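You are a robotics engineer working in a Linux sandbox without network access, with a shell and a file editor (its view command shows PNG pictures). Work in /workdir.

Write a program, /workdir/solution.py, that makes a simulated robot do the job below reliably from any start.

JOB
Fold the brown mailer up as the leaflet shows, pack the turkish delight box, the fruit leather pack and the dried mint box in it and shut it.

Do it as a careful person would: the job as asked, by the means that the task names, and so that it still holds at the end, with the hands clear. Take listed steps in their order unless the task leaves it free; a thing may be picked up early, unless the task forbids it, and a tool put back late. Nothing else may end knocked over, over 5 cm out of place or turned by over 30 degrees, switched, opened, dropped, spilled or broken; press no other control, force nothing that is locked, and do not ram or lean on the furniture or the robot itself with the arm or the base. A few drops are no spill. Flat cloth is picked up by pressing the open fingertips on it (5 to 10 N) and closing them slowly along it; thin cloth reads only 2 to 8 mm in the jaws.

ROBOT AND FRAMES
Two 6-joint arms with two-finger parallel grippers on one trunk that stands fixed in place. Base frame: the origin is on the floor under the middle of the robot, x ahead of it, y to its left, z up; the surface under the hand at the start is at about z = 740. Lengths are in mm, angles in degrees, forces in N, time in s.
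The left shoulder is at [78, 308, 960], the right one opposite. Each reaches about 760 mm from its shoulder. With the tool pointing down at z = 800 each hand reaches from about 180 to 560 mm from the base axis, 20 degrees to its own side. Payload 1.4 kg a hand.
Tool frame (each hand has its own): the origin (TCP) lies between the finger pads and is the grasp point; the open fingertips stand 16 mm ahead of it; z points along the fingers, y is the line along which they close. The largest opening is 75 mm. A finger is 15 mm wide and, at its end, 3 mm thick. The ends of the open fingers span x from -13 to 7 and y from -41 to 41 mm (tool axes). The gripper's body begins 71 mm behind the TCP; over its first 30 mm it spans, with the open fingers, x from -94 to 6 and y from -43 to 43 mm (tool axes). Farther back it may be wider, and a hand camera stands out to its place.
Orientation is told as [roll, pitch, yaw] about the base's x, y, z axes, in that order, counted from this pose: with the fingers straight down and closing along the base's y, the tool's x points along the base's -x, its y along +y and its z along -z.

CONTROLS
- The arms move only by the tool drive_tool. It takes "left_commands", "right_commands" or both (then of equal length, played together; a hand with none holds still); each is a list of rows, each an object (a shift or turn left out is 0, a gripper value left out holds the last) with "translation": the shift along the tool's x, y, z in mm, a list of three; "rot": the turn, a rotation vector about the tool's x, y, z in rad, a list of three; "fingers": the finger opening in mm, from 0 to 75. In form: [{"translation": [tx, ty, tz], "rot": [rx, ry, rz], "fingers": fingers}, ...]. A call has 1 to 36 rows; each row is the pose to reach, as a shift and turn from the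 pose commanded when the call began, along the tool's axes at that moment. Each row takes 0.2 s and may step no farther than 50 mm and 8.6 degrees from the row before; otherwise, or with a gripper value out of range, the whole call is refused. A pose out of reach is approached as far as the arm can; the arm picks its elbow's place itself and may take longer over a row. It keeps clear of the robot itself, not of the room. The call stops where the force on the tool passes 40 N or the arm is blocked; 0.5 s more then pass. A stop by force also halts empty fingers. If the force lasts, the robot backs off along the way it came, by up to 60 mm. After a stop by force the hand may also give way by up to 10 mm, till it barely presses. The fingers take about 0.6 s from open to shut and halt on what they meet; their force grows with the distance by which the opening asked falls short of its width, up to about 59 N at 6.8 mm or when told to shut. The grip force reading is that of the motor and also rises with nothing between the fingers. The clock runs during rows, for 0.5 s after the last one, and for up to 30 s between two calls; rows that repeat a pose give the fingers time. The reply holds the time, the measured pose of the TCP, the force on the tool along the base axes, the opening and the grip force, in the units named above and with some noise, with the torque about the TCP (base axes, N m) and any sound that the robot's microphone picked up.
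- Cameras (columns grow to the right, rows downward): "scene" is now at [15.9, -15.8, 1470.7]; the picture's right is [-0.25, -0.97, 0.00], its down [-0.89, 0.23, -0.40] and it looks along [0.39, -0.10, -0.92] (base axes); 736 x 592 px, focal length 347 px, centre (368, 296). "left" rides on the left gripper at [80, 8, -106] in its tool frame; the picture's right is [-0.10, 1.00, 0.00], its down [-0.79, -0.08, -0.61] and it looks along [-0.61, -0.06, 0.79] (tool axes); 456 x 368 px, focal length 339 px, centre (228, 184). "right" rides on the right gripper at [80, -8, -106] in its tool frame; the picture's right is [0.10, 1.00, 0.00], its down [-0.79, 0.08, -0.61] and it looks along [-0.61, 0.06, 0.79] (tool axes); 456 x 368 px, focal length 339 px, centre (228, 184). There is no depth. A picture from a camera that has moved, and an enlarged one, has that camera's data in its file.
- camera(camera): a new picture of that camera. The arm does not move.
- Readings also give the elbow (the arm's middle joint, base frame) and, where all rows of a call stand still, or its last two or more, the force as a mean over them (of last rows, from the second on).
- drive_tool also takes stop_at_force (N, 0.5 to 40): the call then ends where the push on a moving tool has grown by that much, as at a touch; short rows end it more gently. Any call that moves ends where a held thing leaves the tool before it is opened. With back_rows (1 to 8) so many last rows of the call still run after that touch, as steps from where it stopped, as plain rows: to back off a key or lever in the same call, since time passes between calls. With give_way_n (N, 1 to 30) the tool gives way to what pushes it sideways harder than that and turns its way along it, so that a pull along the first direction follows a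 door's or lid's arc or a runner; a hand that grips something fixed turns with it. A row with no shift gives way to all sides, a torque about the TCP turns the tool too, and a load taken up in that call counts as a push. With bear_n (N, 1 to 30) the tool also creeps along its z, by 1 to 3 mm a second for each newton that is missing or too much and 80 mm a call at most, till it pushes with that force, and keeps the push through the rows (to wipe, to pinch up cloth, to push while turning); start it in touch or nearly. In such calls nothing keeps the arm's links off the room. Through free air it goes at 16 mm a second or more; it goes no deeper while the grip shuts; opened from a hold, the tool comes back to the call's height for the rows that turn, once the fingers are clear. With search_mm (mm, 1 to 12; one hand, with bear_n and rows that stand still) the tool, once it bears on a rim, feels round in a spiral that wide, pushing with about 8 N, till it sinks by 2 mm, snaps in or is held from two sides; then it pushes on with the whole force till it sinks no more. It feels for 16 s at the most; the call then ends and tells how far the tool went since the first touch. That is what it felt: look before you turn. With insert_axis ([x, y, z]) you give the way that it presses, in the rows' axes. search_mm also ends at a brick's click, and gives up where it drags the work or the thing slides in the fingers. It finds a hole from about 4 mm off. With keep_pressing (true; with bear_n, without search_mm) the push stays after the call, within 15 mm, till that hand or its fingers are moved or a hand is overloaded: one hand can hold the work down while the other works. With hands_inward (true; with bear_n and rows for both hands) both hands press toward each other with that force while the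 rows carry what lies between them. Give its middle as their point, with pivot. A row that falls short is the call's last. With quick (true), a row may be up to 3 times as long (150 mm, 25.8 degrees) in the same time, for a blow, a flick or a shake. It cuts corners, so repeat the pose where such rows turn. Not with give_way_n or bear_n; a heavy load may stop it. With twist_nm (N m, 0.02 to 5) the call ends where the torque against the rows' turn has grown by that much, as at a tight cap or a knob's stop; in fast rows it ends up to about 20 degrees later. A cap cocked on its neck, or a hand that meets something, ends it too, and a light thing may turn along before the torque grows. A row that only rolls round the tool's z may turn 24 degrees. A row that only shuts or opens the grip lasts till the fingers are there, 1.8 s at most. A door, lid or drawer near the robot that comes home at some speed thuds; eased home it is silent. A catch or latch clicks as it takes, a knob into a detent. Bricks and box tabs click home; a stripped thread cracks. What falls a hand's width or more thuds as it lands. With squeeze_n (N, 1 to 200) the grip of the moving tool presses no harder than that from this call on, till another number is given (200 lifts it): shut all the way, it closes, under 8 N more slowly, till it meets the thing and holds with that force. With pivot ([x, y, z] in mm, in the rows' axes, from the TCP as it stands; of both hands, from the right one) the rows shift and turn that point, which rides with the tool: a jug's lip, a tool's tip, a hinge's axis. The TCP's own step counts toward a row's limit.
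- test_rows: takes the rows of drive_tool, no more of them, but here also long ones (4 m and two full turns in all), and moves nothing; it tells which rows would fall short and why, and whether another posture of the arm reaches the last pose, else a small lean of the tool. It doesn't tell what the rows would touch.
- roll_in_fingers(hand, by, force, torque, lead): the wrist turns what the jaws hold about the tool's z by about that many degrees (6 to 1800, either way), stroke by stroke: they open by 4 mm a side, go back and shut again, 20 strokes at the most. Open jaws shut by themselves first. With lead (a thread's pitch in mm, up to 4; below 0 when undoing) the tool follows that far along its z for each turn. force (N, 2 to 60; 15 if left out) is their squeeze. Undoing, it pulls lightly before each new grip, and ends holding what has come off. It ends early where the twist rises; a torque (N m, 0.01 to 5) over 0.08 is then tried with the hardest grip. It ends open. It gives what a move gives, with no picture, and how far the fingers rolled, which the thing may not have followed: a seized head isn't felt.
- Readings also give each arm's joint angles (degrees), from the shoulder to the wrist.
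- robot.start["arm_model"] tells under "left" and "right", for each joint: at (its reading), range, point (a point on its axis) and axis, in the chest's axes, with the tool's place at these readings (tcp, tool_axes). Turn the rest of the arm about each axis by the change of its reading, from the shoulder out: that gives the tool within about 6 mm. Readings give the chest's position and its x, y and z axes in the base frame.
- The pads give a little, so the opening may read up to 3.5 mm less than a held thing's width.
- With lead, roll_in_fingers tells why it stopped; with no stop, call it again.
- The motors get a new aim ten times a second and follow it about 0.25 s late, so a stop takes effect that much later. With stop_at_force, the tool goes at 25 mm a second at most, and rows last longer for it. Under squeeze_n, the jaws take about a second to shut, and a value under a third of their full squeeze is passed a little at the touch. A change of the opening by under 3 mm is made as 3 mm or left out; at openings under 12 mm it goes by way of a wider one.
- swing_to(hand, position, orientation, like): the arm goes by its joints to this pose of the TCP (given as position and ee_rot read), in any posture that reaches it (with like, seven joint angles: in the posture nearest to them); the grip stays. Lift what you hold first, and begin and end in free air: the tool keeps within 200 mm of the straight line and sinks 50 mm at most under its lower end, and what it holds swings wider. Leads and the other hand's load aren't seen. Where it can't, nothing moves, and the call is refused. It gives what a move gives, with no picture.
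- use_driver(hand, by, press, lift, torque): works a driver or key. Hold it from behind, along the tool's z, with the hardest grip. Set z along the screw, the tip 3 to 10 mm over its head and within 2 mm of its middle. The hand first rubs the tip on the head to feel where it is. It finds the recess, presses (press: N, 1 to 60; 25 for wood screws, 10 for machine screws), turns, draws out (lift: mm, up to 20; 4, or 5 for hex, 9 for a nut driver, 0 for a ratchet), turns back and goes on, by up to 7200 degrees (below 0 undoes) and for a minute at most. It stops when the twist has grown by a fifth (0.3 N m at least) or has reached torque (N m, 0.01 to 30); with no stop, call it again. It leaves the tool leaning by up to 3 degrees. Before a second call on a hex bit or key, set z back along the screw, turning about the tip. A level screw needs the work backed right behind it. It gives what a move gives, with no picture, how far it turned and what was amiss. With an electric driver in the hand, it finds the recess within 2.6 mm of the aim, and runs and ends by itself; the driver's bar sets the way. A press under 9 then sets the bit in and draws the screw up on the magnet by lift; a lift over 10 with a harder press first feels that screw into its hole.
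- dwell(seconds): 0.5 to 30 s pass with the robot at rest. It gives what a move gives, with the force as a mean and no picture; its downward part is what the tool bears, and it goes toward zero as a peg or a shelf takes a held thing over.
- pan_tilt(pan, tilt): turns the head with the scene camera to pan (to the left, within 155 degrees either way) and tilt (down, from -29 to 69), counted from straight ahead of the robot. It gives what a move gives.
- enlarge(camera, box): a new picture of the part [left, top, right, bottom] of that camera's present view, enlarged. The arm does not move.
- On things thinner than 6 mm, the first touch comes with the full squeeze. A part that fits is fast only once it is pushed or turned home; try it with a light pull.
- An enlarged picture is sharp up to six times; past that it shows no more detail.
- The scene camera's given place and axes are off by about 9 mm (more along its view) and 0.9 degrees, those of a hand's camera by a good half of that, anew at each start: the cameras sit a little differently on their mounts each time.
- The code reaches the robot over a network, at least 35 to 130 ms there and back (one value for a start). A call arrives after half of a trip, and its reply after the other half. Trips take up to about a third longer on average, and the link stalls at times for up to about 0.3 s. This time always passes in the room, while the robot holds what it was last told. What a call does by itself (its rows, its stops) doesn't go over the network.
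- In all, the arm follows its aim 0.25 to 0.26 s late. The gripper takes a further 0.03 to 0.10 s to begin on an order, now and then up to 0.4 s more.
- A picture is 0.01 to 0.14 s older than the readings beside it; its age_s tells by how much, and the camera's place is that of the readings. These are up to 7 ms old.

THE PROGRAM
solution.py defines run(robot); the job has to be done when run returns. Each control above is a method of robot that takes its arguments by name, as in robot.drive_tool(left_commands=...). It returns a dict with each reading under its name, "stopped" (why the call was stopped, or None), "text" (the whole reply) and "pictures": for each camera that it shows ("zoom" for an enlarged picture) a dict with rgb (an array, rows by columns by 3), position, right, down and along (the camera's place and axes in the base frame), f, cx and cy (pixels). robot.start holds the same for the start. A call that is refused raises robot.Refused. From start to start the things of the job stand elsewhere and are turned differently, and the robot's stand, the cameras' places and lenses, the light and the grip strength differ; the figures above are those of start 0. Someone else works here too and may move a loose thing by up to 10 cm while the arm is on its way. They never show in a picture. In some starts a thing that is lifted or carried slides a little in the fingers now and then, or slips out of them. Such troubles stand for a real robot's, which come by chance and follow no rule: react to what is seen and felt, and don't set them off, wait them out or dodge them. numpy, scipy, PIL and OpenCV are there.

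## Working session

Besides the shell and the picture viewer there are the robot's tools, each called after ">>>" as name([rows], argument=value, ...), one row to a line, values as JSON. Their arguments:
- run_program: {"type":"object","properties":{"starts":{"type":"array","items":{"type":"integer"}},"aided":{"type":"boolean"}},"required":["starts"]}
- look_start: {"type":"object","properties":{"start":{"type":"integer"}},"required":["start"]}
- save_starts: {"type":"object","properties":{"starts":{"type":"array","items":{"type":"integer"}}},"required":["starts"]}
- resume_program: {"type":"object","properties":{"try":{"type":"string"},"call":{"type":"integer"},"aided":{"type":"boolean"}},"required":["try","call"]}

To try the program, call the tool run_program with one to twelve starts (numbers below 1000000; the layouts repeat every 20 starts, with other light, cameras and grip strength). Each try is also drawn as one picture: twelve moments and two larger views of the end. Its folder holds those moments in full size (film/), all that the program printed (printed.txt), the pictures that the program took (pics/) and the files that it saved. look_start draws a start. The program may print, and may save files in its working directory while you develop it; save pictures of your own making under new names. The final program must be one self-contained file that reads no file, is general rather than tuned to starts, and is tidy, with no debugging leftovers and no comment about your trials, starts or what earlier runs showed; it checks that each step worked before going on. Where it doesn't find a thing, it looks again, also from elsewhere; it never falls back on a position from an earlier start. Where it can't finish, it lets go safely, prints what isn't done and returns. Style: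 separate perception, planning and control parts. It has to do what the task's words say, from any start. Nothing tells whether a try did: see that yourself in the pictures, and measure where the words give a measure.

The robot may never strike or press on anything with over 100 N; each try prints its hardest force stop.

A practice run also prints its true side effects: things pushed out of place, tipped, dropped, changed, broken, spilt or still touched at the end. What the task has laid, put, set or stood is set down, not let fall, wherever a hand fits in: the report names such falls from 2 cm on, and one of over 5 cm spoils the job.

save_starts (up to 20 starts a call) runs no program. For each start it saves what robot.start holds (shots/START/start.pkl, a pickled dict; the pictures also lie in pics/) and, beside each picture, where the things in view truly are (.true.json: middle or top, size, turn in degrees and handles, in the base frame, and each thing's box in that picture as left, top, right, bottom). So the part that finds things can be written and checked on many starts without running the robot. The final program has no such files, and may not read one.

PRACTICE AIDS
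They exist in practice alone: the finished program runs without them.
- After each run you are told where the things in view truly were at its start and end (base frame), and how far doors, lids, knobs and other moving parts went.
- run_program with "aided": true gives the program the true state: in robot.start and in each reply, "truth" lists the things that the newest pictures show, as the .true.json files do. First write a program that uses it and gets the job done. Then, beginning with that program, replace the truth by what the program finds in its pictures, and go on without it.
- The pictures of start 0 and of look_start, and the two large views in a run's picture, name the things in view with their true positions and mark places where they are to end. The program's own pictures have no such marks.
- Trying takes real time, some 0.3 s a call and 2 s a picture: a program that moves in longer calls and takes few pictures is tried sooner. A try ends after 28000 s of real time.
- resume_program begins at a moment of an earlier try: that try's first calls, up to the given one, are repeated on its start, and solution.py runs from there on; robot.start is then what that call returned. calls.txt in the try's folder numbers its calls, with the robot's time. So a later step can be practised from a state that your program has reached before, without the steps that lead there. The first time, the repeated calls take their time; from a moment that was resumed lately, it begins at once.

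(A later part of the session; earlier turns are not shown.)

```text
truly, parts that move: brown mailer front wall turns from 90 (shut) to 0 (open) degrees: 0 at the start, 0 to 144.4 on the way, 89.3 at the end; brown mailer right front ear turns from 90 (shut) to 0 (open) degrees: -0 at the start, -16.8 to 138.2 on the way, 89.5 at the end; brown mailer left front ear turns from 90 (shut) to 0 (open) degrees: -0 at the start, -16.8 to 138.2 on the way, 89.5 at the end; brown mailer right outer wall turns from 90 (shut) to 0 (open) degrees: -0 at the start, -1.6 to 90.4 on the way, 89.6 at the end; brown mailer left outer wall turns from 90 (shut) to 0 (open) degrees: -0 at the start, -5.4 to 90.5 on the way, 89.7 at the end; brown mailer back wall turns from 90 (shut) to 0 (open) degrees: -0 at the start, -12.3 to 91.2 on the way, 90.8 at the end; brown mailer right wall top turns from 90 (shut) to 0 (open) degrees: 0 at the start, 0 to 85.1 on the way, 83.3 at the end; brown mailer left wall top turns from 90 (shut) to 0 (open) degrees: 0 at the start, -0.1 to 80.9 on the way, 79.1 at the end
Could not fold the front wall: the front wall stands at 74 degrees.
Could not pack the turkish delight box: the turkish delight box has slipped out of the fingers.
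Could not pack the dried mint box: the dried mint box has slipped out of the fingers.
REACHED 19 t=1634

start 155: the program ran to its end; ended at 1923 s after 720 calls; force stops 1, the hardest at 40 N; side effects: none; picture: runs/133_start155/film.png
truly, at the start (base frame, mm): brown mailer middle [336.0, -293.0, 741.0], turned -75.0 degrees; turkish delight box middle [534.0, 57.0, 751.0], turned 174.0 degrees; brown mailer inside top [340.0, -292.0, 743.0], turned -75.0 degrees; fruit leather pack middle [450.0, -56.0, 749.0], turned -95.0 degrees; dried mint box middle [333.0, 87.0, 749.0], turned -4.0 degrees; brown mailer front wall middle [251.0, -316.0, 741.0], turned to 0.0 degrees (shut 90.0, open 0.0); brown mailer right front ear middle [281.0, -427.0, 741.0], turned to -0.0 degrees (shut 90.0, open 0.0); brown mailer right outer wall middle [369.0, -415.0, 741.0], turned to -0.0 degrees (shut 90.0, open 0.0); brown mailer back wall middle [423.0, -270.0, 741.0], turned to -0.0 degrees (shut 90.0, open 0.0); brown mailer left front ear middle [222.0, -205.0, 741.0], turned to -0.0 degrees (shut 90.0, open 0.0); brown mailer right wall top middle [378.0, -450.0, 741.0], turned to 0.0 degrees (shut 90.0, open 0.0); brown mailer left outer wall middle [304.0, -171.0, 741.0], turned to -0.0 degrees (shut 90.0, open 0.0); brown mailer right back ear middle [451.0, -382.0, 741.0], turned to 0.0 degrees (shut 90.0, open 0.0); brown mailer right inner wall middle [387.0, -484.0, 741.0], turned to 0.0 degrees (shut 90.0, open 0.0); brown mailer left back ear middle [391.0, -160.0, 741.0], turned to 0.0 degrees (shut 90.0, open 0.0); brown mailer left wall top middle [295.0, -137.0, 741.0], turned to 0.0 degrees (shut 90.0, open 0.0)
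truly, at the end (base frame, mm): brown mailer middle [386.0, 9.0, 741.0], turned -93.0 degrees; dried mint box middle [399.0, 23.0, 792.0], turned -93.0 degrees; brown mailer right wall top middle [382.0, -81.0, 807.0], turned to 79.2 degrees (shut 90.0, open 0.0); brown mailer left wall top middle [390.0, 99.0, 807.0], turned to 89.1 degrees (shut 90.0, open 0.0); brown mailer right outer wall middle [382.0, -85.0, 774.0], turned to 89.7 degrees (shut 90.0, open 0.0); brown mailer left outer wall middle [390.0, 102.0, 774.0], turned to 89.6 degrees (shut 90.0, open 0.0); brown mailer right inner wall middle [382.0, -78.0, 776.0], turned to 100.1 degrees (shut 90.0, open 0.0); brown mailer left inner wall middle [390.0, 95.0, 775.0], turned to 90.3 degrees (shut 90.0, open 0.0); brown mailer right lid wing middle [383.0, -69.0, 780.0], turned to 99.5 degrees (shut 90.0, open 0.0); brown mailer left lid wing middle [391.0, 86.0, 781.0], turned to 99.8 degrees (shut 90.0, open 0.0); brown mailer lid middle [386.0, 9.0, 804.0], turned to 91.3 degrees (shut 90.0, open 0.0); brown mailer front wall middle [329.0, 11.0, 774.0], turned to 89.3 degrees (shut 90.0, open 0.0); brown mailer tuck flap middle [332.0, 11.0, 773.0], turned to 88.3 degrees (shut 90.0, open 0.0); brown mailer back wall middle [442.0, 6.0, 774.0], turned to 91.1 degrees (shut 90.0, open 0.0); mailer leaflet middle [796.0, -235.0, 873.0], turned -80.0 degrees
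truly, parts that move: brown mailer front wall turns from 90 (shut) to 0 (open) degrees: 0 at the start, 0 to 145 on the way, 89.3 at the end; brown mailer right front ear turns from 90 (shut) to 0 (open) degrees: -0 at the start, -18.9 to 138.2 on the way, 89.5 at the end; brown mailer right outer wall turns from 90 (shut) to 0 (open) degrees: -0 at the start, -0 to 90.5 on the way, 89.7 at the end; brown mailer back wall turns from 90 (shut) to 0 (open) degrees: -0 at the start, -11.1 to 91.2 on the way, 91.1 at the end; brown mailer left front ear turns from 90 (shut) to 0 (open) degrees: -0 at the start, -18.9 to 138.5 on the way, 89.5 at the end; brown mailer right wall top turns from 90 (shut) to 0 (open) degrees: 0 at the start, 0 to 80.1 on the way, 79.2 at the end; brown mailer left outer wall turns from 90 (shut) to 0 (open) degrees: -0 at the start, -5.1 to 90.5 on the way, 89.6 at the end; brown mailer right back ear turns from 90 (shut) to 0 (open) degrees: 0 at the start, 0 to 124.1 on the way, 89.5 at the end
Could not fold the front wall: the left hand has missed the card.
Could not pack the turkish delight box: stopped in row 8 (left hand): the force on the tool passed its limit at 40 N (the readings are from after the stop); the commanded pose is now the measured one.
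Could not pack the turkish delight box: the turkish delight box has slipped out of the fingers.
Could not pack the dried mint box: the dried mint box has slipped out of the fingers.
REACHED 19 t=1923
```

```bash
cd /workdir && ls runs | tail -14 && tail -25 runs/133_start154/log.txt; echo ----; cat runs/133_start154/printed.txt | tail; echo ---; tail -8 runs/133_start154/calls.txt; grep -h "slips planned" runs/133_*/log.txt
```

```text
131_start122
132_start143
133_start141
133_start144
133_start145
133_start146
133_start148
133_start149
133_start152
133_start153
133_start154
133_start155
133_start158
133_start163
slips planned {np.str_('t'): -31, np.str_('f'): -29}
0 find the things t=0
  head [-0.8 -0.8  0. ] [ 0.   0.  -2.5] frame [5.8 4.4 0.4] [ 286.8  -47.6 -115.6]
  places [362. 150. -90.] [320. -40. -92.] [364.   0. -90.] [385.   0. -90.] [486.9 297.   -7. ] [487.5 111.3   1. ] [217.7 186.   63. ]
1 put the things aside t=11
   SHORT 21 grip:1614<take:1606 left  row 2 (row 2: the arm would meet the robot's body; short by 13.0 mm and 1.0 degrees)
   SHORT 24 grip:1616<take:1606 left  row 1 (row 1: the arm would meet the robot's body; short by 8.0 mm and 1.0 degrees)
2 slide the blank within reach t=114
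  [82] slide_blank:1748 [ 286.8  -47.6 -115.6] t0 err [0.1 0.1 0. ] 
  [93] slide_blank:1748 [370.8 108.9 -99.6] t0 err [-0.2  1.3  0.1] 
  [104] slide_blank:1748 [379.6 137.  -97.6] t0 err [1.  1.5 0.5] 
  [115] slide_blank:1748 [376.5 146.9 -94.6] t0 err [ 0.8  1.4 -0. ] 
3 match the hands to the camera t=246
  head [-1.4 -1.   0. ] [ 0.   0.  -8.7] frame [ 4.6 -3.3  0.4] [372.6 140.7 -92.6]
  [170] calibrate:1769 [372.6 140.7 -92.6] t0 err [-0. -0. -0.] 
   left 9 [ 0.  -0.6  0.2 -0.9  2.  -0.5] [-1.6 -8.2  0.5] [-0.3 -0.1  0.2]
   right 9 [0.2 0.3 0.2 3.9 1.4 0.4] [19.5 -7.2 -2.2] [-0.2 -0.4  0.1]
4 fold the front wall t=350
  [176] lever_front_wall:1777<_lever:2255 [372.6 140.7 -92.6] t0 err [-0.   0.1 -0. ] 
   lever False 1.1
  [185] lever_front_wall:1777<_lever:2255 [382.6 138.7 -92.6] t0 F=1 err [-0.9  0.7 -0. ] 
  [188] lever_front_wall:1777<_lever:2255 [382.6 138.7 -92.6] t0 F=1 err [-0.9  0.5 -0. ] 
   lever False 1.9
----
---
189 413.7 s drive_tool
190 415.8 s drive_tool
191 421.6 s drive_tool
192 423.9 s drive_tool
193 426.6 s drive_tool
194 426.7 s enlarge
195 428.1 s drive_tool
196 428.2 s enlarge
slips planned {}
slips planned {}
slips planned {np.str_('t'): -92, np.str_('f'): -56}
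slips planned {np.str_('d'): -79, np.str_('f'): -71}
slips planned {}
slips planned {np.str_('f'): -32, np.str_('t'): -90}
slips planned {}
slips planned {np.str_('f'): -85, np.str_('d'): -84}
slips planned {np.str_('t'): -31, np.str_('f'): -29}
slips planned {np.str_('d'): -101, np.str_('t'): -62}
slips planned {}
slips planned {}
```

```bash
cd /workdir && cat dev/log.sh; for s in 163 158 144 145; do echo "=== $s"; sed -n '/^4 fold/,/^5 fold/p' runs/133_start$s/log.txt | cut -c1-190; done
```

```text
#!/bin/bash
# log.sh run from-step [to-step]
sed -n "/^$2 /,/^$((${3:-99}+1)) /p" runs/$1/log.txt | sed 's/approach:[0-9]*<//; s/<fold_front_wall:[0-9]*//; s/; the commanded pose.*//; s/ [lr][wib][twe]=\(7[89]\|8[0-9]\|9[0-9]\|100\)\b//g' | grep -v 'err \[[^]]*\] *$' | cut -c1-${W:-170}
=== 163
4 fold the front wall t=328
  [169] lever_front_wall:1777<_lever:2255 [358.4 141.  -83.4] t0 err [-0.   0.1 -0. ] 
   lever False 7.7
  [178] lever_front_wall:1777<_lever:2255 [367.4 141.1 -82.4] t0 err [-0.4  0.  -0.5] 
  [181] lever_front_wall:1777<_lever:2255 [367.4 141.1 -82.4] t0 err [-0.4  0.  -0.5] 
   lever True 12.6
  [191] pin:1542<lift_front_wall:1804 [372.4 142.1 -82.4] t0 err [ 0.2 -0.4 -0.4] 
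  [193] lift_front_wall:1805<fold_front_wall:1846 [372.4 142.1 -82.4] t0 err [ 0.3 -0.4 -0.4] 
Could not fold the front wall: the left hand has missed the card.
Could not fold the front wall: the mailer is not seen clearly.
Could not fold the front wall: the mailer is not seen clearly.
Could not fold the front wall: the mailer is not seen clearly.
Could not fold the front wall: the mailer is not seen clearly.
=== 158
4 fold the front wall t=298
  [158] lever_front_wall:1777<_lever:2255 [363.3 -89.1 -89.2] t0 err [-0.  -0.1 -0. ] 
   lever False 5.1
  [167] lever_front_wall:1777<_lever:2255 [364.3 -89.1 -89.2] t0 err [-0.1  0.6 -0. ] 
   lever True 10.0
  [177] pin:1542<lift_front_wall:1804 [372.3 -88.2 -89.2] t0 err [-0.2  0.2 -0.1] 
  [179] lift_front_wall:1805<fold_front_wall:1846 [372.3 -88.2 -89.2] t0 err [ 0.  -0.1 -0. ] 
Could not fold the front wall: the right hand has missed the card.
  [198]  [377.6  -7.2 -89.2] t0 F=45? err [0.7 0.1 0.3] F+0
  [200] pin:1542<lift_front_wall:1804 [377.6  -7.2 -89.2] t0 err [ 0.6 -0.1  0.2] 
  [202] lift_front_wall:1805<fold_front_wall:1846 [377.6  -7.2 -89.2] t0 err [ 0.5 -0.   0.2] 
  [232] fold_front_wall:1855 [347.6  -4.1 -90.2] t0 F=87? lfe=-9 rfe=-9 err [0.9 0.3 0.1] F+0 lfe-4 rfe-0
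5 fold the left front ear t=527
=== 144
4 fold the front wall t=338
  [166] lever_front_wall:1777<_lever:2255 [371.6 147.  -90.4] t0 err [ 0.   0.1 -0. ] 
   lever False 6.4
  [175] lever_front_wall:1777<_lever:2255 [382.7 146.3 -90.4] t0 err [-0.7 -0.7 -0. ] 
  [178] lever_front_wall:1777<_lever:2255 [382.7 146.3 -90.4] t0 err [-0.7 -0.6 -0.1] 
   lever True 13.7
  [188] pin:1542<lift_front_wall:1804 [389.6 146.5 -89.4] t0 err [-0.4 -0.4 -0.7] 
  [191] pin:1542<lift_front_wall:1804 [389.6 146.5 -89.4] t0 err [-0.3 -0.3 -0.7] 
  [193] lift_front_wall:1805<fold_front_wall:1846 [389.6 146.5 -89.4] t0 err [-0.3 -0.3 -0.7] 
  [211] fold_front_wall:1855 [315.8 -34.7 -93.4] t0 F=75 lfe=0 rfe=0 err [-0.8  1.7 -0.1] F-0 lfe-6 rfe-0
Could not fold the front wall: the front wall stands at 75 degrees.
  [220]  [315.8 -34.7 -93.4] t0 F=75? err [-0.8  1.7 -0. ] F+0
   SHORT 221 pinch:1488<fold_front_wall:1848 left  row 19 (row 19: the arm would meet the robot's body; short by 11.0 mm and 0.0 degrees)
  [224] pinch:1488<fold_front_wall:1848 [315.8 -34.7 -93.4] t0 err [-0.7  2.  -0.1] 
  [245] fold_front_wall:1855 [309.  -40.9 -92.4] t0 F=84 lfe=-1 rfe=-1 err [-1.5  1.7 -0.4] F-0 lfe-2 rfe-0
5 fold the left front ear t=622
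=== 145
4 fold the front wall t=296
  [151] lever_front_wall:1777<_lever:2255 [ 395.3 -106.9  -89.2] t0 err [-0.   0.1 -0. ] 
   lever False 3.2
  [160] lever_front_wall:1777<_lever:2255 [ 398.3 -106.9  -89.2] t0 err [0.6 0.6 0. ] 
   lever False 3.9
  [169] lever_front_wall:1777<_lever:2255 [ 410.3 -105.   -90.2] t0 F=4 err [0.6 0.4 0.7] 
  [172] lever_front_wall:1777<_lever:2255 [ 410.3 -105.   -90.2] t0 F=4 err [0.6 0.3 0.7] 
   lever False 3.4
  [181] lever_front_wall:1777<_lever:2255 [ 414.3 -105.   -90.2] t0 F=3 err [-0.3  1.   0.7] 
   lever False 4.1
Could not fold the front wall: the front wall slips off the finger.
  [195]  [ 418.3 -104.   -90.2] t0 F=-2? err [0.3 0.5 0.7] F+0
  [200] lever_front_wall:1777<_lever:2255 [ 418.3 -104.   -90.2] t0 err [0.2 0.6 0.7] 
   lever False 5.0
  [209] lever_front_wall:1777<_lever:2255 [ 417.3 -104.   -90.2] t0 err [0.2 0.9 0.7] 
   lever False 6.3
  [218] lever_front_wall:1777<_lever:2255 [ 420.3 -103.   -90.2] t0 F=6 err [0.4 0.4 0.8] 
   lever True 11.9
  [228] pin:1542<lift_front_wall:1804 [ 420.3 -103.   -90.2] t0 err [0.5 0.1 0.8] 
  [230] lift_front_wall:1805<fold_front_wall:1846 [ 420.3 -103.   -90.2] t0 err [0.6 0.2 0.8] 
Could not fold the front wall: the right hand has missed the card.
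  [249]  [369.6  -8.8 -92.2] t0 F=46? err [-0.8 -0.1  0.8] F+0
  [251] pin:1542<lift_front_wall:1804 [369.6  -8.8 -92.2] t0 err [-0.8 -0.4  0.8] 
  [253] lift_front_wall:1805<fold_front_wall:1846 [369.6  -8.8 -92.2] t0 err [-0.9 -0.6  0.8] 
  [282] fold_front_wall:1855 [346.7   1.3 -90.2] t0 F=87? lfe=-10 rfe=-10 err [-0.7 -0.8  0.7] F+0 lfe+1 rfe-0
5 fold the left front ear t=719
```

```bash
cd /workdir && ls -la --time-style=full-iso runs/133_start154 | tail -22; ls -la --time-style=full-iso runs/133_start154/pics | tail -4;  ls -la --time-style=full-iso runs/133_start163 | tail -8; head -3 runs/133_start154/calls.txt; diff <(sed -n '/def lever_front_wall/,/def overfold/p' tmp/src_1130/f_job.py) <(sed -n '/def lever_front_wall/,/def overfold/p' src/f_job.py)
```

```text
drwxr-xr-x   4 agent agent    4096 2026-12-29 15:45:53.294880503 +0000 .
drwxr-xr-x 205 agent agent    4096 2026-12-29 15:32:02.410917817 +0000 ..
-rw-r--r--   1 agent agent    4018 1970-01-01 00:00:00.000000000 +0000 calls.txt
drwxr-xr-x   2 agent agent    4096 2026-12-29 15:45:51.514880583 +0000 film
-rw-r--r--   1 agent agent 1333257 1970-01-01 00:00:00.000000000 +0000 film.png
-rw-r--r--   1 agent agent    1550 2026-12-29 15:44:55.447579546 +0000 log.txt
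-rw-r--r--   1 agent agent  492704 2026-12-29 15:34:27.329061407 +0000 look0082.pkl
-rw-r--r--   1 agent agent  525810 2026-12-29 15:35:36.561430434 +0000 look0093.pkl
-rw-r--r--   1 agent agent  525251 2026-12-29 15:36:56.514422540 +0000 look0104.pkl
-rw-r--r--   1 agent agent  521549 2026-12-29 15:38:21.144749276 +0000 look0115.pkl
-rw-r--r--   1 agent agent  498042 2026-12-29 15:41:43.738891710 +0000 look0170.pkl
-rw-r--r--   1 agent agent  518588 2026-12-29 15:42:30.929704461 +0000 look0176.pkl
-rw-r--r--   1 agent agent  516505 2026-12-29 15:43:32.920093578 +0000 look0185.pkl
-rw-r--r--   1 agent agent  518211 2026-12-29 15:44:20.770224679 +0000 look0188.pkl
drwxr-xr-x   2 agent agent    4096 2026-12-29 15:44:57.252684356 +0000 pics
-rw-r--r--   1 agent agent       0 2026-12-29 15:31:08.806920224 +0000 printed.txt
-rw-r--r--   1 agent agent  122131 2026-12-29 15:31:08.486059401 +0000 solution.py
-rw-r--r--   1 agent agent  600436 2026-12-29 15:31:26.922919411 +0000 state1_12.txt
-rw-r--r--   1 agent agent  600952 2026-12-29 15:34:08.922912135 +0000 state2_77.txt
-rw-r--r--   1 agent agent  601140 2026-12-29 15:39:10.274898602 +0000 state3_125.txt
-rw-r--r--   1 agent agent  592392 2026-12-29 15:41:52.742891306 +0000 state4_171.txt
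-rw-r--r--   1 agent agent  554925 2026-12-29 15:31:26.924397631 +0000 table.pkl
-rw-r--r-- 1 agent agent    193 1970-01-01 00:00:00.000000000 +0000 228_zoom.json
-rw-r--r-- 1 agent agent 462091 1970-01-01 00:00:00.000000000 +0000 228_zoom.png
-rw-r--r-- 1 agent agent    193 1970-01-01 00:00:00.000000000 +0000 230_zoom.json
-rw-r--r-- 1 agent agent 513909 1970-01-01 00:00:00.000000000 +0000 230_zoom.png
drwxr-xr-x   2 agent agent   12288 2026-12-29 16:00:58.686276116 +0000 pics
-rw-r--r--   1 agent agent     318 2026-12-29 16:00:32.077481193 +0000 printed.txt
-rw-r--r--   1 agent agent  122131 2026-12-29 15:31:29.710919285 +0000 solution.py
-rw-r--r--   1 agent agent  578424 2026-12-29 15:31:51.266918317 +0000 state1_12.txt
-rw-r--r--   1 agent agent  568532 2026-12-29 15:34:27.130911318 +0000 state2_81.txt
-rw-r--r--   1 agent agent  568612 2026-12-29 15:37:50.270902195 +0000 state3_118.txt
-rw-r--r--   1 agent agent  569120 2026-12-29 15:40:41.502894505 +0000 state4_164.txt
-rw-r--r--   1 agent agent  554925 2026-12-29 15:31:51.269408737 +0000 table.pkl
1 3.0 s drive_tool
2 4.2 s pan_tilt
3 4.2 s camera
23c23
<         self.arms.move({hand: [lever_way(box, hand, pivot + z * UP, -1, rock, 75) for z, rock in ((0, 24), (30, 24), (70, 0))]}, step=20, squeeze_n=200)
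---
>         self.arms.move({hand: [lever_way(box, hand, pivot + z * UP, -1, rock, 75) for z, rock in ((0, 24), (30, 24), (70, 0))]}, step=20)
```

View /workdir/runs/133_start154/film.png

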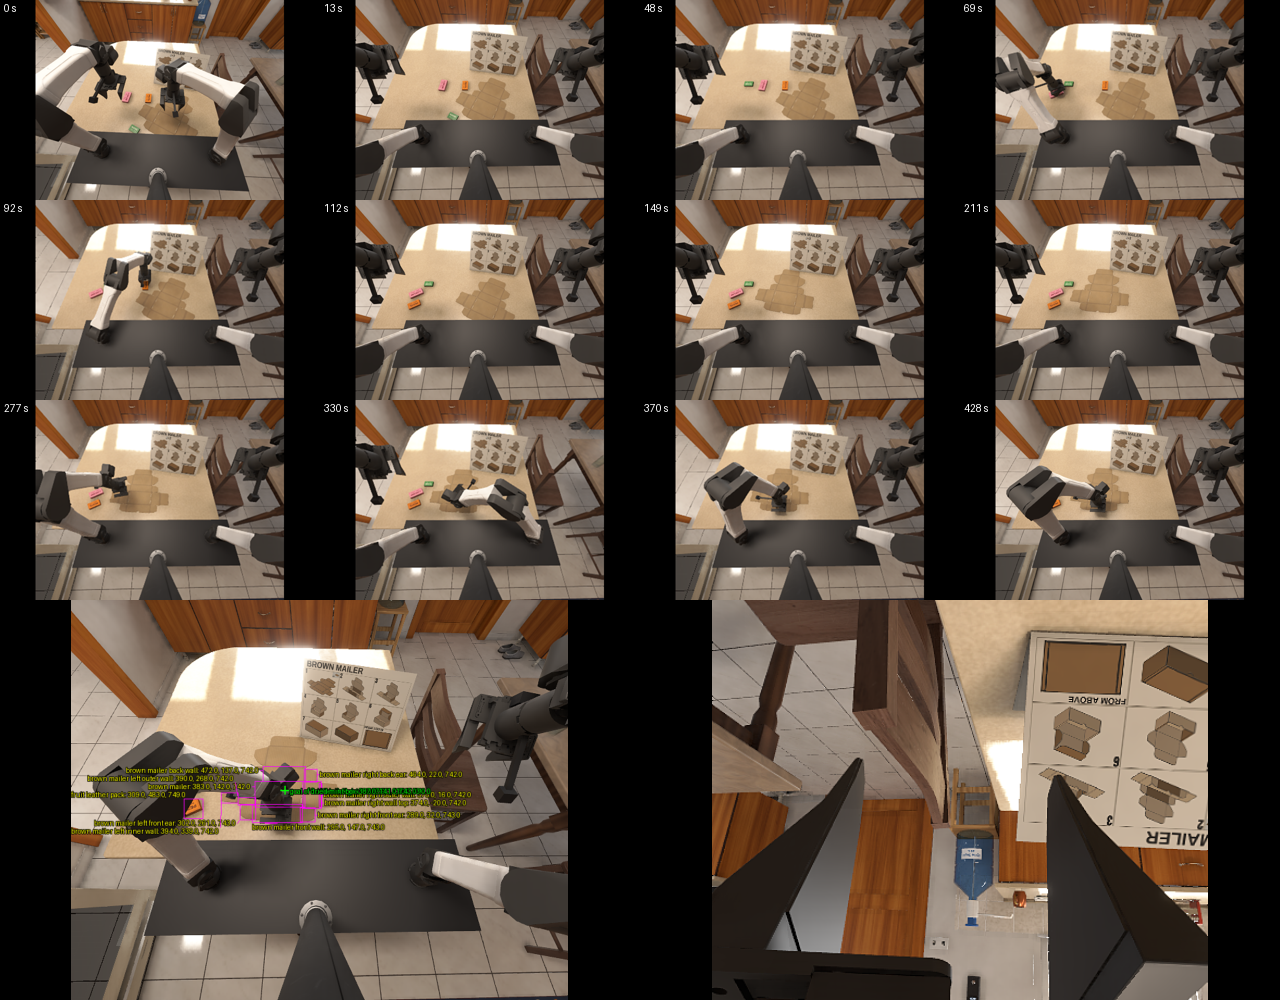

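```bash
cd /workdir && free -m; cat /sys/fs/cgroup/memory.max /sys/fs/cgroup/memory.peak /sys/fs/cgroup/memory.events 2>/dev/null; dmesg 2>/dev/null | tail -5; df -h /workdir /tmp | cat; du -sh runs; ps aux --sort=-rss | head -5
```

```text
               total        used        free      shared  buff/cache   available
Mem:            3984         371        3608          13         244        3613
Swap:              0           0           0
Filesystem      Size  Used Avail Use% Mounted on
/dev/vda        252G  7.8G   74G  10% /
/dev/vda        252G  7.8G   74G  10% /
6.2G	runs
USER       PID %CPU %MEM    VSZ   RSS TTY      STAT START   TIME COMMAND
root         1  0.4  0.3  65812 13564 ?        S<Ll 02:35   3:56 /process_api --firecracker-init --addr 0.0.0.0:2024 --max-ws-buffer-size 32768 --block-local-connections --log-vsock-port 5002 --control-vsock-port 5001 --listen-vsock-port 2024 --tcp-readiness-only --auth-required
agent     6675  0.0  0.1   7112  4220 ?        R    17:06   0:00 ps aux --sort=-rss
agent     6676  0.0  0.0   7696  3300 ?        S    17:06   0:00 head -5
```

```bash
cd /workdir && sed -n 1,112p src/d_perception.py
```

```text
# ================================================================ perception

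Item = namedtuple('Item', 'name size tint')             # the tint is counted from that of the table
ITEMS = (Item('turkish delight box', vec(100, 52, 22), vec(.28, -.26)),
         Item('fruit leather pack', vec(85, 48, 18), vec(.38, .58)),
         Item('dried mint box', vec(70, 45, 18), vec(-.35, .15)))
CELL = 4.
GRID = np.stack(np.meshgrid(np.arange(60, 900, CELL), np.arange(-660, 660, CELL), indexing='ij'), -1)
FINGER_END = vec(4.8, 0, -.3)                           # what a hand camera sees of the fingers, from the tip
FINGER_SPAN = 78.


def block(item, pose, floor=TABLE):
    """The corners of an item that lies at (x, y, yaw)."""
    corners = np.array([(x, y, z) for z in (0, 1) for x, y in ((-.5, -.5), (.5, -.5), (.5, .5), (-.5, .5))]) * item.size
    return corners @ turn(UP, pose[2]).T + (*pose[:2], floor)


def cells(points):
    """Columns and rows in a map of the table."""
    return ((np.asarray(points)[..., :2] - GRID[0, 0]) / CELL)[..., ::-1]


def covered(outlines):
    """A map of the table in which these convex outlines are filled."""
    area = np.zeros(GRID.shape[:2], np.uint8)
    for outline in outlines:
        cv2.fillConvexPoly(area, cv2.convexHull(np.round(cells(outline)).astype(np.int32)), 1)
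    return area > 0


def distance_to(area):
    """For each cell of a map, how far it lies from the area."""
    return cv2.distanceTransform((~area).astype(np.uint8), cv2.DIST_L2, 5) * CELL


def sample(image, pixels):
    pixels = np.asarray(pixels, np.float32)
    flat = pixels.reshape(-1, pixels.shape[-2], 2)
    found = cv2.remap(image, flat, None, cv2.INTER_LINEAR, borderMode=cv2.BORDER_REPLICATE)
    return found.reshape(pixels.shape[:-1] + image.shape[2:])


class View:
    """A picture and the camera that took it."""

    def __init__(self, picture):
        self.rgb = np.asarray(picture['rgb'], np.float32)
        self.place = np.array(picture['position'], float)
        self.axes = Rotation.from_matrix(np.column_stack([picture[k] for k in ('right', 'down', 'along')])).as_matrix()
        self.f, self.centre = picture['f'], vec(picture['cx'], picture['cy']) - .5
        self.light = np.log(self.rgb.mean(2) + 12)
        smooth = np.log(cv2.GaussianBlur(self.rgb, (0, 0), 1.5) + 3)
        warmth, greenness = smooth[..., 0] - smooth[..., 2], smooth[..., 1] - (smooth[..., 0] + smooth[..., 2]) / 2
        tan = (warmth > .25) & (np.abs(greenness - .05) < .08) & (self.light > 4.5)
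        if not tan.any():
            tan[:] = True
        dark = self.light < np.median(self.light[tan]) - .8
        grey = warmth < np.percentile(warmth[tan], 30) + np.where(dark, .15, -.22)
        colour, table = np.log(cv2.GaussianBlur(self.rgb, (0, 0), .8) + 8), tan & (self.light >= np.median(self.light[tan]))
        tint = -np.diff(colour, axis=2)
        self.tint = tint - np.median(tint[table], 0)
        self.lit = (colour - np.median(colour[table], 0)).max(2) > -.75
        self.robot = cv2.morphologyEx(grey.astype(np.uint8), cv2.MORPH_OPEN, np.ones((5, 5)))
        vivid = cv2.morphologyEx((self.lit & (np.linalg.norm(self.tint, axis=2) > .33)).astype(np.uint8), cv2.MORPH_OPEN, np.ones((3, 3)))
        hidden = self.robot | cv2.dilate(vivid, np.ones((1 + int(self.f / 60),) * 2))
        self.clear = cv2.distanceTransform(np.pad(1 - hidden, 1), cv2.DIST_L2, 3)[1:-1, 1:-1]
        self._blurred = {}

    def blurred(self, blur):
        """The light and its slope, in which the soft borders of shadows count little, and the robot and coloured things not at all."""
        if blur not in self._blurred:
            light = cv2.GaussianBlur(self.light, (0, 0), blur)
            sharp = light - cv2.GaussianBlur(self.light, (0, 0), 2.5 * blur)
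            slope = np.dstack([cv2.Sobel(sharp, cv2.CV_32F, 1, 0), cv2.Sobel(sharp, cv2.CV_32F, 0, 1)]) * (blur / 5)
            slope[self.clear < 2 * blur] = 0
            self._blurred[blur] = light, slope
        return self._blurred[blur]

    def moved(self, rot, shift, pivot=np.zeros(3)):
        """The same picture from a camera that is turned about a pivot and then shifted."""
        view = copy.copy(self)
        view.place, view.axes = rot @ (self.place - pivot) + pivot + shift, rot @ self.axes
        return view

    def project(self, points):
        local = (np.asarray(points) - self.place) @ self.axes
        return self.centre + self.f * local[..., :2] / np.maximum(local[..., 2:], 1)

    def ray(self, pixels):
        flat = (np.asarray(pixels, float) - self.centre) / self.f
        return np.concatenate([flat, np.ones_like(flat[..., :1])], -1) @ self.axes.T

    def at_height(self, pixels, z):
        ray = self.ray(pixels)
        return self.place + ray * ((z - self.place[2]) / np.minimum(ray[..., 2:], -1e-3))

    def from_above(self, image):
        """An image of this view's size, laid out as a map of the table."""
        return sample(image, self.project(np.dstack([GRID, np.full(GRID.shape[:2], TABLE)])))


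def tinted(view, item):
    """The pixels that surely have an item's colour, and those that likely have."""
    strength = view.tint @ item.tint / (item.tint @ item.tint)
    stray = np.abs(view.tint @ (item.tint[::-1] * [1, -1])) / (item.tint @ item.tint)
    sure, likely = (cv2.morphologyEx(((strength > .5) & (stray < limit) & view.lit).astype(np.uint8), cv2.MORPH_CLOSE, np.ones((5, 5)))
                    for limit in (.15 + .2 * strength, .3 + .5 * strength))
    return cv2.morphologyEx(sure, cv2.MORPH_OPEN, np.ones((3, 3))), likely
```

```bash
cd /workdir && sed -n 136,153p src/d_perception.py; sed -n 194,540p src/d_perception.py
```

```text
        whole, part = ends.astype(int), ends % 1
        totals = sums[rows[:, None], whole] * (1 - part) + sums[rows[:, None], whole + 1] * part
        return (totals[:, 1] - totals[:, 0]).sum(), cv2.contourArea(hull)
    best, found = .3, None
    for label in 1 + np.flatnonzero(stats[1:, cv2.CC_STAT_AREA] > 60):
        patch = view.at_height(np.argwhere(labels == label)[:, ::-1], floor + .7 * item.size[2])[:, :2]
        middle, extent, _ = cv2.minAreaRect(patch.astype(np.float32))
        if not 20 < max(extent) < 1.6 * item.size[0] or not 100 < middle[0] < 850 or abs(middle[1]) > 650:
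            continue
        pose = max((vec(*middle, yaw) for yaw in range(0, 180, 15)), key=lambda p: coverage(p)[0])
        for stride in (8, 8, 4, 4, 2, 2, 1, 1):
            pose = max((pose + stride * vec(*d) for d in itertools.product((0, -1, 1), repeat=3)), key=lambda p: coverage(p)[0])
        score, area = coverage(pose)
        if score / area > best:
            best, found = score / area, pose
    return found



class Table:
    """The even surface round the things whose outlines are known: where it ends, and where something else stands on it."""

    def __init__(self, view, known):
        colour = view.from_above(np.log(cv2.GaussianBlur(view.rgb, (0, 0), 1.2) + 12))
        slope = np.hypot(cv2.Sobel(colour, cv2.CV_32F, 1, 0), cv2.Sobel(colour, cv2.CV_32F, 0, 1)).max(2) / 8
        things = distance_to(covered(known)) < 18
        tint = view.from_above(view.tint)
        even = (slope < .025) & (np.abs(tint).max(2) < .2) & ~things
        _, labels = cv2.connectedComponents((distance_to(~even) > 6).astype(np.uint8), connectivity=4)
        parts = [labels == n for n in np.unique(labels[distance_to(things) < 30]) if n > 0]
        parts = [(np.percentile(colour[part].mean(1), 70), part) for part in parts
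                 if np.count_nonzero(part) > 300 and np.abs(np.median(tint[part], 0)).max() < .07]
        if not parts:
            raise Failure('the table is not in view')
        area = np.any([part for light, part in parts if light > max(p[0] for p in parts) - .35], 0)
        self._inside = distance_to(~covered([GRID[area]])) + 6
        other = (distance_to((distance_to(area) < 10) | things) > 24) & (GRID[..., 0] > 480)
        self._free = distance_to(other) - distance_to(~other) - 24

    def inside(self, points):
        """How far the points lie, at the least, inside the table's edge."""
        return sample(self._inside, cells(points).reshape(-1, 2)).min()

    def free(self, points):
        """How far the points lie, at the least, from what stands at the back."""
        return sample(self._free, cells(points).reshape(-1, 2)).min()


class Outline:
    """The edges of the mailer that a camera would see, and how well the picture bears them out.

    Panels in doubt are left out, with all that hangs on them."""

    def __init__(self, view, box, doubt=()):
        left_out = []
        for name, panel in PANELS.items():
            left_out.append(name in doubt or bool(panel.parent) and left_out[list(PANELS).index(panel.parent)])
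        places = [box.place(name) for name in PANELS]
        rot = np.array([r for r, _ in places])[RIM_PANEL]
        middle = np.einsum('nij,nj->ni', rot, RIM_POINT) + np.array([s for _, s in places])[RIM_PANEL]
        pixels = view.project(middle)
        along = view.project(middle + np.einsum('nij,nj->ni', rot, RIM_ALONG)) - pixels
        length = np.linalg.norm(along, axis=1) + 1e-9
        normal = along[:, ::-1] * [1, -1] / length[:, None]
        across = ((view.project(middle + np.einsum('nij,nj->ni', rot, RIM_OUT)) - pixels) * normal).sum(1)
        normal *= np.where(across < 0, -1, 1)[:, None]
        face = np.sign(((view.project(middle + rot[:, :, 2]) - pixels) * normal).sum(1))
        towards = np.sign(((view.place - middle) * rot[:, :, 2]).sum(1))
        scale = view.f / np.linalg.norm(middle - view.place, axis=1)

        def card_depth(px):
            ray, nearest = view.ray(px), np.full(len(px), np.inf)
            for (r, shift), panel in itertools.compress(zip(places, PANELS.values()), np.logical_not(left_out)):
                start, way = (view.place - shift) @ r, ray @ r
                depth = -start[2] / np.where(np.abs(way[:, 2]) < 1e-6, 1e-6, way[:, 2])
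                nearest = np.where(inside(panel.outline, start + way * depth[:, None]) > 0, np.minimum(nearest, depth), nearest)
            return nearest
        depth = (middle - view.place) @ view.axes[:, 2]
        seen = (card_depth(pixels) > depth - 6) & (length > .35 * scale) & (sample(view.clear, pixels) > 3) & ~np.array(left_out)[RIM_PANEL]
        on_table = np.isinf(card_depth(pixels + normal * 4 * scale[:, None]))
        self.on_table, self.normal, self.scale, self.panel = (on_table & (rot[:, 2, 2] > .95))[seen], normal[seen], scale[seen], RIM_PANEL[seen]
        self.tangent = self.normal[:, ::-1] * [1, -1] * self.scale[:, None]
        self.groove = RIM_CREASE[seen] & (np.abs([box.angle(name) for name in PANELS])[self.panel] < 25)
        self.points = RIM_POINT[seen] + np.outer(np.where(on_table, face, towards * RIM_CREASE)[seen] * CARD / 2, UP)

    def pixels(self, view, box):
        places = [box.place(name) for name in PANELS]
        rot, shift = (np.array(part)[self.panel] for part in zip(*places))
        return view.project(np.einsum('nij,nj->ni', rot, self.points) + shift)

    def strength(self, view, pixels, blur, stretch=(0,)):
        """From 0 to 1 for each edge point, for any number of proposed places of them. A stretch evens out the flutes in a cut edge."""
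        light, slope = view.blurred(blur)
        slope = np.mean([sample(slope, pixels + t * self.tangent) for t in stretch], 0)
        across = (slope * self.normal).sum(-1)
        along = np.abs((slope * self.normal[:, ::-1] * [1, -1]).sum(-1))
        step = np.maximum(np.where(self.on_table, across, np.abs(across)) - along, 0)
        aside = self.normal * (2 * blur + 3 * self.scale[:, None])
        groove = np.minimum(sample(light, pixels + aside), sample(light, pixels - aside)) - sample(light, pixels)
        step = np.where(self.groove, np.maximum(groove, 0) * (slope != 0).any(-1) * .7, step)
        return step / (step + .03)

    def shares(self, pixels):
        """For each edge point, the share that it has of the picture's edge there: edges that coincide count once."""
        apart = (pixels[:, None] - pixels) / self.scale[:, None, None]
        across, along = (apart * self.normal[:, None]).sum(2), (apart * self.normal[:, None, ::-1] * [1, -1]).sum(2)
        return 1 / (np.clip(1 - np.abs(along) / 5, 0, 1) * np.clip(2 - np.abs(across) / 2.5, 0, 1) * (self.normal @ self.normal.T) ** 2).sum(1)

    def offsets(self, view, pixels, reach):
        """How far along its normal each edge is found in the picture, and how clearly."""
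        steps = np.arange(-reach - 8, reach + 8.1, .5)
        line = pixels[:, None] + steps[:, None] * self.normal[:, None]
        profile = np.mean([sample(view.light, line + t * self.tangent[:, None]) for t in (-2, -1, 0, 1, 2)], 0)
        width = 3.5 * np.median(self.scale)
        step = gaussian_filter1d(profile, 2, order=1) * 4
        groove = gaussian_filter1d(profile, max(2., width), order=2) * width ** 2 * 3
        dark = gaussian_filter1d(profile, 2.5, order=2) * 9
        response = np.where(self.groove[:, None], groove, np.where(self.on_table[:, None], step, np.maximum(np.abs(step), dark)))
        response = np.where((np.abs(steps) <= reach) & (sample(view.clear, line) > 4), response, 0)
        best = (response * (1 - .5 * (steps / reach) ** 2)).argmax(1)
        peak = np.maximum(response[np.arange(len(best)), best], 0)
        return steps[best], peak / (peak + .05) * (np.abs(steps[best]) < reach - .4)


def agreement(view, box):
    """How clearly the picture shows the edges that this state would have, from 0 to about .6."""
    outline = Outline(view, box)
    if np.count_nonzero(~outline.groove) < 25:
        return 0.
    return outline.strength(view, outline.pixels(view, box), 1.2)[~outline.groove].mean()


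def linearised(scene, x, which, doubt=()):
    """The outline for these parameters, its pixels, and their change with each of the named parameters."""
    view, box = scene(x)
    outline = Outline(view, box, doubt)
    pixels = outline.pixels(view, box)
    return view, outline, pixels, np.array([(outline.pixels(*scene(x + .1 * np.eye(len(x))[i])) - pixels) / .1 for i in which])


def search(scene, x, spans, blur, doubt=()):
    """The best parameters on a grid round x; scene(x) gives a view and a mailer."""
    which = np.flatnonzero(spans)
    view, outline, pixels, change = linearised(scene, x, which, doubt)
    if len(pixels) < 20:
        return x
    speeds = np.sqrt((change ** 2).sum(2).mean(1))
    axes = [np.linspace(-s, s, 2 * int(s * v / (1.3 * blur)) + 3) for s, v in zip(np.asarray(spans)[which], speeds)]
    grid = np.stack(np.meshgrid(*axes), -1).reshape(-1, len(which))
    scores = np.concatenate([outline.strength(view, pixels + np.tensordot(part, change, 1), blur).mean(1)
                             for part in np.array_split(grid, len(grid) // 8000 + 1)])
    best = x.copy()
    best[which] += grid[scores.argmax()]
    return best


def polish(scene, x, prior, spread, reaches, doubt=()):
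    """Least squares on the edges found near the outline, held to the prior by its spread. Also gives the covariance."""
    x, firmness = x.copy(), np.diag(np.asarray(spread, float) ** -2)
    information = firmness
    for reach in reaches:
        view, outline, pixels, change = linearised(scene, x, range(len(x)), doubt)
        if len(pixels) < 10:
            break
        offset, weight = outline.offsets(view, pixels, reach)
        jacobian, move = (change * outline.normal).sum(2).T, np.zeros(len(x))
        for _ in range(5):
            w = weight ** 2 / (1 + ((offset - jacobian @ move) / (reach / 4)) ** 2) ** 2 / 4
            information = jacobian.T @ (w[:, None] * jacobian) + firmness
            move = np.linalg.solve(information, jacobian.T @ (w * offset) + firmness @ (prior - x))
        x += move
    return x, np.linalg.inv(information)


def fingertips(bright):
    """The pixels of both finger ends, in a hand camera's picture in which all but the open fingers is bright."""
    ends = []
    for left, right in ((60, 228), (228, 396)):
        part = cv2.resize(cv2.GaussianBlur(bright[90:240, left:right], (0, 0), .7), None, fx=4, fy=4, interpolation=cv2.INTER_CUBIC)
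        dark = part < (np.percentile(part, 4) + np.percentile(part, 50)) / 2
        _, labels, stats, _ = cv2.connectedComponentsWithStats(dark.astype(np.uint8))
        rows, columns = np.nonzero(labels == 1 + stats[1:, cv2.CC_STAT_AREA].argmax())
        top = rows.min() + np.argmax(np.bincount(rows - rows.min()) >= 18)
        ends.append(((columns[(rows >= top) & (rows < top + 8)].mean() - 1.5) / 4 + left, (top - 2) / 4 + 90))
    return np.array(ends)


def locate_camera(view, box, span):
    """Where a camera truly is, from its picture of the flat blank: the view, and the covariance of its turn and shift."""
    def scene(x):
        return view.moved(spin(view.axes @ x[:3]), x[3:], view.place), box
    x = search(scene, np.zeros(6), (1.4 * span, 1.4 * span, span, 0, 0, 0), 3)
    x, covariance = polish(scene, x, np.zeros(6), (4, 4, 4, 20, 20, 20), (14, 10, 7, 5, 4, 3))
    return scene(x)[0], covariance


def follow(view, box, panels, span):
    """The state of the mailer near the expected one. The named panels may be bent otherwise by so many degrees."""
    names = [name for name in PANELS if name in panels]

    def scene(x):
        return view, box.put(x[:3]).bent(dict(zip(names, x[3:])))

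    def placed(doubt):
        x = search(scene, prior, (span, span, span / 3.5, *0 * ranges), 3 if span < 40 else 5, doubt)
        return polish(scene, x, x, (span, span, span / 3, *0 * ranges + .01), (9, 5), doubt)[0]

    def merit(x, doubt=()):
        return support(*scene(x), doubt) + (6 / (1 + ((x - prior)[3:] / 20) ** 2)).sum()
    prior, ranges = vec(*box.pose, *[box.angle(name) for name in names]), vec(*[panels[name] for name in names])
    doubtful = [name for name in names if panels[name] > 15]
    states = [placed(doubtful)]
    if span < 40:
        states += [prior] + [placed(names)] * (doubtful != names)
    for i, name in enumerate(names, 3):
        angles = np.arange(max(-24, prior[i] - panels[name]), min(120, prior[i] + panels[name]) + 1, 3)
        peaks = []
        for state in states:
            options = state + np.outer(angles - state[i], np.eye(len(prior))[i])
            scores = np.array([merit(option, names[i - 2:]) for option in options])
            padded = np.pad(scores, 1, constant_values=-np.inf)
            peaks += [(score, option) for score, option, peak in zip(scores, options, scores >= np.maximum(padded[:-2], padded[2:])) if peak]
        states = [option for _, option in sorted(peaks, key=lambda peak: -peak[0])[:3]]
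    return scene(max((polish(scene, x, x, (span, span, span / 3, *np.minimum(ranges / 2, 6)), (6, 4, 3))[0] for x in states), key=merit))[1]


def support(view, box, doubt=()):
    """How many more of this state's edge points the picture shows than chance would give."""
    outline = Outline(view, box, doubt)
    if not len(outline.points):
        return 0.
    pixels = outline.pixels(view, box)
    return (outline.strength(view, pixels, 1.6, (-2.4, 0, 2.4)) - .2) @ outline.shares(pixels)


class Eyes:
    """The three cameras, put right by what they show of the flat blank and of the fingers."""

    def __init__(self, robot, arms):
        self.robot, self.arms = robot, arms
        self.head_turn, self.head_shift = np.zeros(3), np.zeros(3)
        self.mount_turn = {hand: np.zeros(3) for hand in HANDS}
        self.backdrop = {hand: 0. for hand in HANDS}
        self.sightings = {hand: [] for hand in HANDS}
        self.head, self.mount = None, {}
        for hand in HANDS:
            if hand in robot.start['pictures'] and arms.width(hand) > 72:
                self._note_fingers(hand, View(robot.start['pictures'][hand]))

    def turn_head(self, pan, tilt=66):
        self.robot.pan_tilt(pan=pan, tilt=tilt)
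        self.head = self._from_head(self.robot.camera(camera='scene')['pictures']['scene'])
        return self.head

    def _from_head(self, picture):
        view = View(picture)
        return view.moved(spin(self.head_turn), self.head_shift, view.place)

    def close_up(self, middle, reach):
        """An enlarged picture of what lies within reach of a place."""
        half = reach * self.head.f / np.linalg.norm(middle - self.head.place) * vec(1, .8)
        size = vec(*self.head.light.shape[::-1])
        centre = np.clip(self.head.project(middle), half, size - half)
        box = np.round([*(centre - half), *(centre + half)]).astype(int).tolist()
        return self._from_head(self.robot.enlarge(camera='scene', box=box)['pictures']['zoom'])

    def blank(self):
        """Find the flat blank anywhere on the table."""
        for pan, tilt in ((0, 66), (-30, 62), (30, 62), (0, 50)):
            box = find_blank(self.turn_head(pan, tilt))
            view = self.close_up(box.at(0, 85, 0), 330)
            box = follow(view, box, {}, 12)
            if agreement(view, box) > .22:
                break
        else:
            raise Failure('the flat mailer is not in view')
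        if tilt != 66:
            self.turn_head(0)
        return box

    def level_head(self, box):
        """Correct the head camera's tilt and height by the flat blank, whose size is known."""
        view = self.close_up(box.at(0, 85, 0), 300)

        def scene(x):
            return view.moved(spin((x[3], x[4], 0)), x[5] * UP, view.place), box.put(x[:3])
        prior = vec(*box.pose, 0, 0, 0)
        x = polish(scene, search(scene, prior, (15, 15, 4, 0, 0, 0), 3), prior, (50, 50, 10, .9, .9, 12), (12, 9, 6, 4, 3, 3))[0]
        if agreement(*scene(x)) < .25:
            raise Failure('the flat mailer is not seen clearly')
        self.head_turn, self.head_shift = self.head_turn + (x[3], x[4], 0), self.head_shift + x[5] * UP
        self.head = self.head.moved(spin((x[3], x[4], 0)), x[5] * UP, self.head.place)
        return scene(x)[1]

    def mailer(self, box, panels, rivals=(), loose=False):
        """The mailer as it is now, given how it is expected and how else it might be bent. If loose, it may have been moved far."""
        standing = box.angle('back wall') > 45
        for pan in (0, 0, -20, 20, 0):
            if pan:
                self.turn_head(pan)
            view = self.close_up(box.at(0, 10, 90) if standing else box.at(0, 70, 0), 250 if standing else 300)
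            if pan:
                self.turn_head(0)
            options = [follow(view, box.bent(bend), panels, span) for span in (20, 110)[:1 + loose] for bend in ({}, *rivals)]
            found = max(options, key=lambda option: support(view, option) * (1.1 if option is options[0] else 1))
            if agreement(view, found) < .28:
                loose = True
            elif found.distance(box) > 25:
                box, loose = box.put(found.pose), False
            else:
                return found
        raise Failure('the mailer is not seen clearly')

    def item(self, item):
        """Find an item on the table with the head camera."""
        for pan, tilt in ((0, 66), (35, 60), (-35, 60), (0, 45)):
            pose = find_item(self.turn_head(pan, tilt), item)
            if pose is not None:
                break
        if tilt != 66:
            self.turn_head(0)
        if pose is None:
            raise Failure('the %s is not in view' % item.name)
        return pose

    def _note_fingers(self, hand, view):
        """Learn from the open fingers in a hand camera's picture how the camera sits on the hand."""
        self.backdrop[hand] = np.maximum(self.backdrop[hand], view.rgb[..., 0] - .5 * view.rgb[..., 2])
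        tip, rot = self.arms.told_pose(hand)
        view = view.moved(rot.T, -tip, tip)
        rays = view.ray(fingertips(self.backdrop[hand]))
        depths = np.linalg.lstsq(np.column_stack([-rays[0], rays[1]]), vec(0, FINGER_SPAN, 0), rcond=None)[0]
        off = FINGER_END - view.place - depths @ rays / 2
        self.mount[hand] = view.place - FINGER_END + (off if np.linalg.norm(off) < 18 else 0), view.axes

    def _hand_camera(self, hand, linkage, mount_turn, joints):
        tip, rot, _ = linkage.forward(joints)
        place, axes = self.mount[hand]
        return tip + rot @ (FINGER_END + spin(mount_turn) @ place), rot @ spin(mount_turn) @ axes

    def from_hand(self, hand):
        """A picture from a hand whose fingers are wide open."""
        view = View(self.robot.camera(camera=hand)['pictures'][hand])
        self._note_fingers(hand, view)
        view.place, view.axes = self._hand_camera(hand, self.arms.linkage[hand], self.mount_turn[hand], self.arms.joints(hand))
        return view

    def sight_blank(self, hand, box):
        """Add a sighting of the flat blank, and return the errors of the arm that explain all sightings best."""
        view, covariance = locate_camera(self.from_hand(hand), box, 8 if len(self.sightings[hand]) < 3 else 4)
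        if agreement(view, box) > .26:
            weight = np.linalg.inv(np.linalg.cholesky(covariance + np.diag(np.repeat([.2, .9], 3) ** 2)))
            self.sightings[hand].append((self.arms.joints(hand), view.place, view.axes, weight))

        def misfit(x):
            parts, linkage = [x / np.repeat([3, 14, .4], [6, 3, 3]) / 2], Linkage(hand, x[:9])
            for joints, place, axes, weight in self.sightings[hand]:
                model_place, model_axes = self._hand_camera(hand, linkage, x[9:], joints)
                parts.append(weight @ np.r_[spin_of(axes.T @ model_axes), model_place - place] / 2)
            return np.concatenate(parts)
        x = least_squares(misfit, np.zeros(12), loss='soft_l1').x
        self.mount_turn[hand] = x[9:]
        return x[:9]
```

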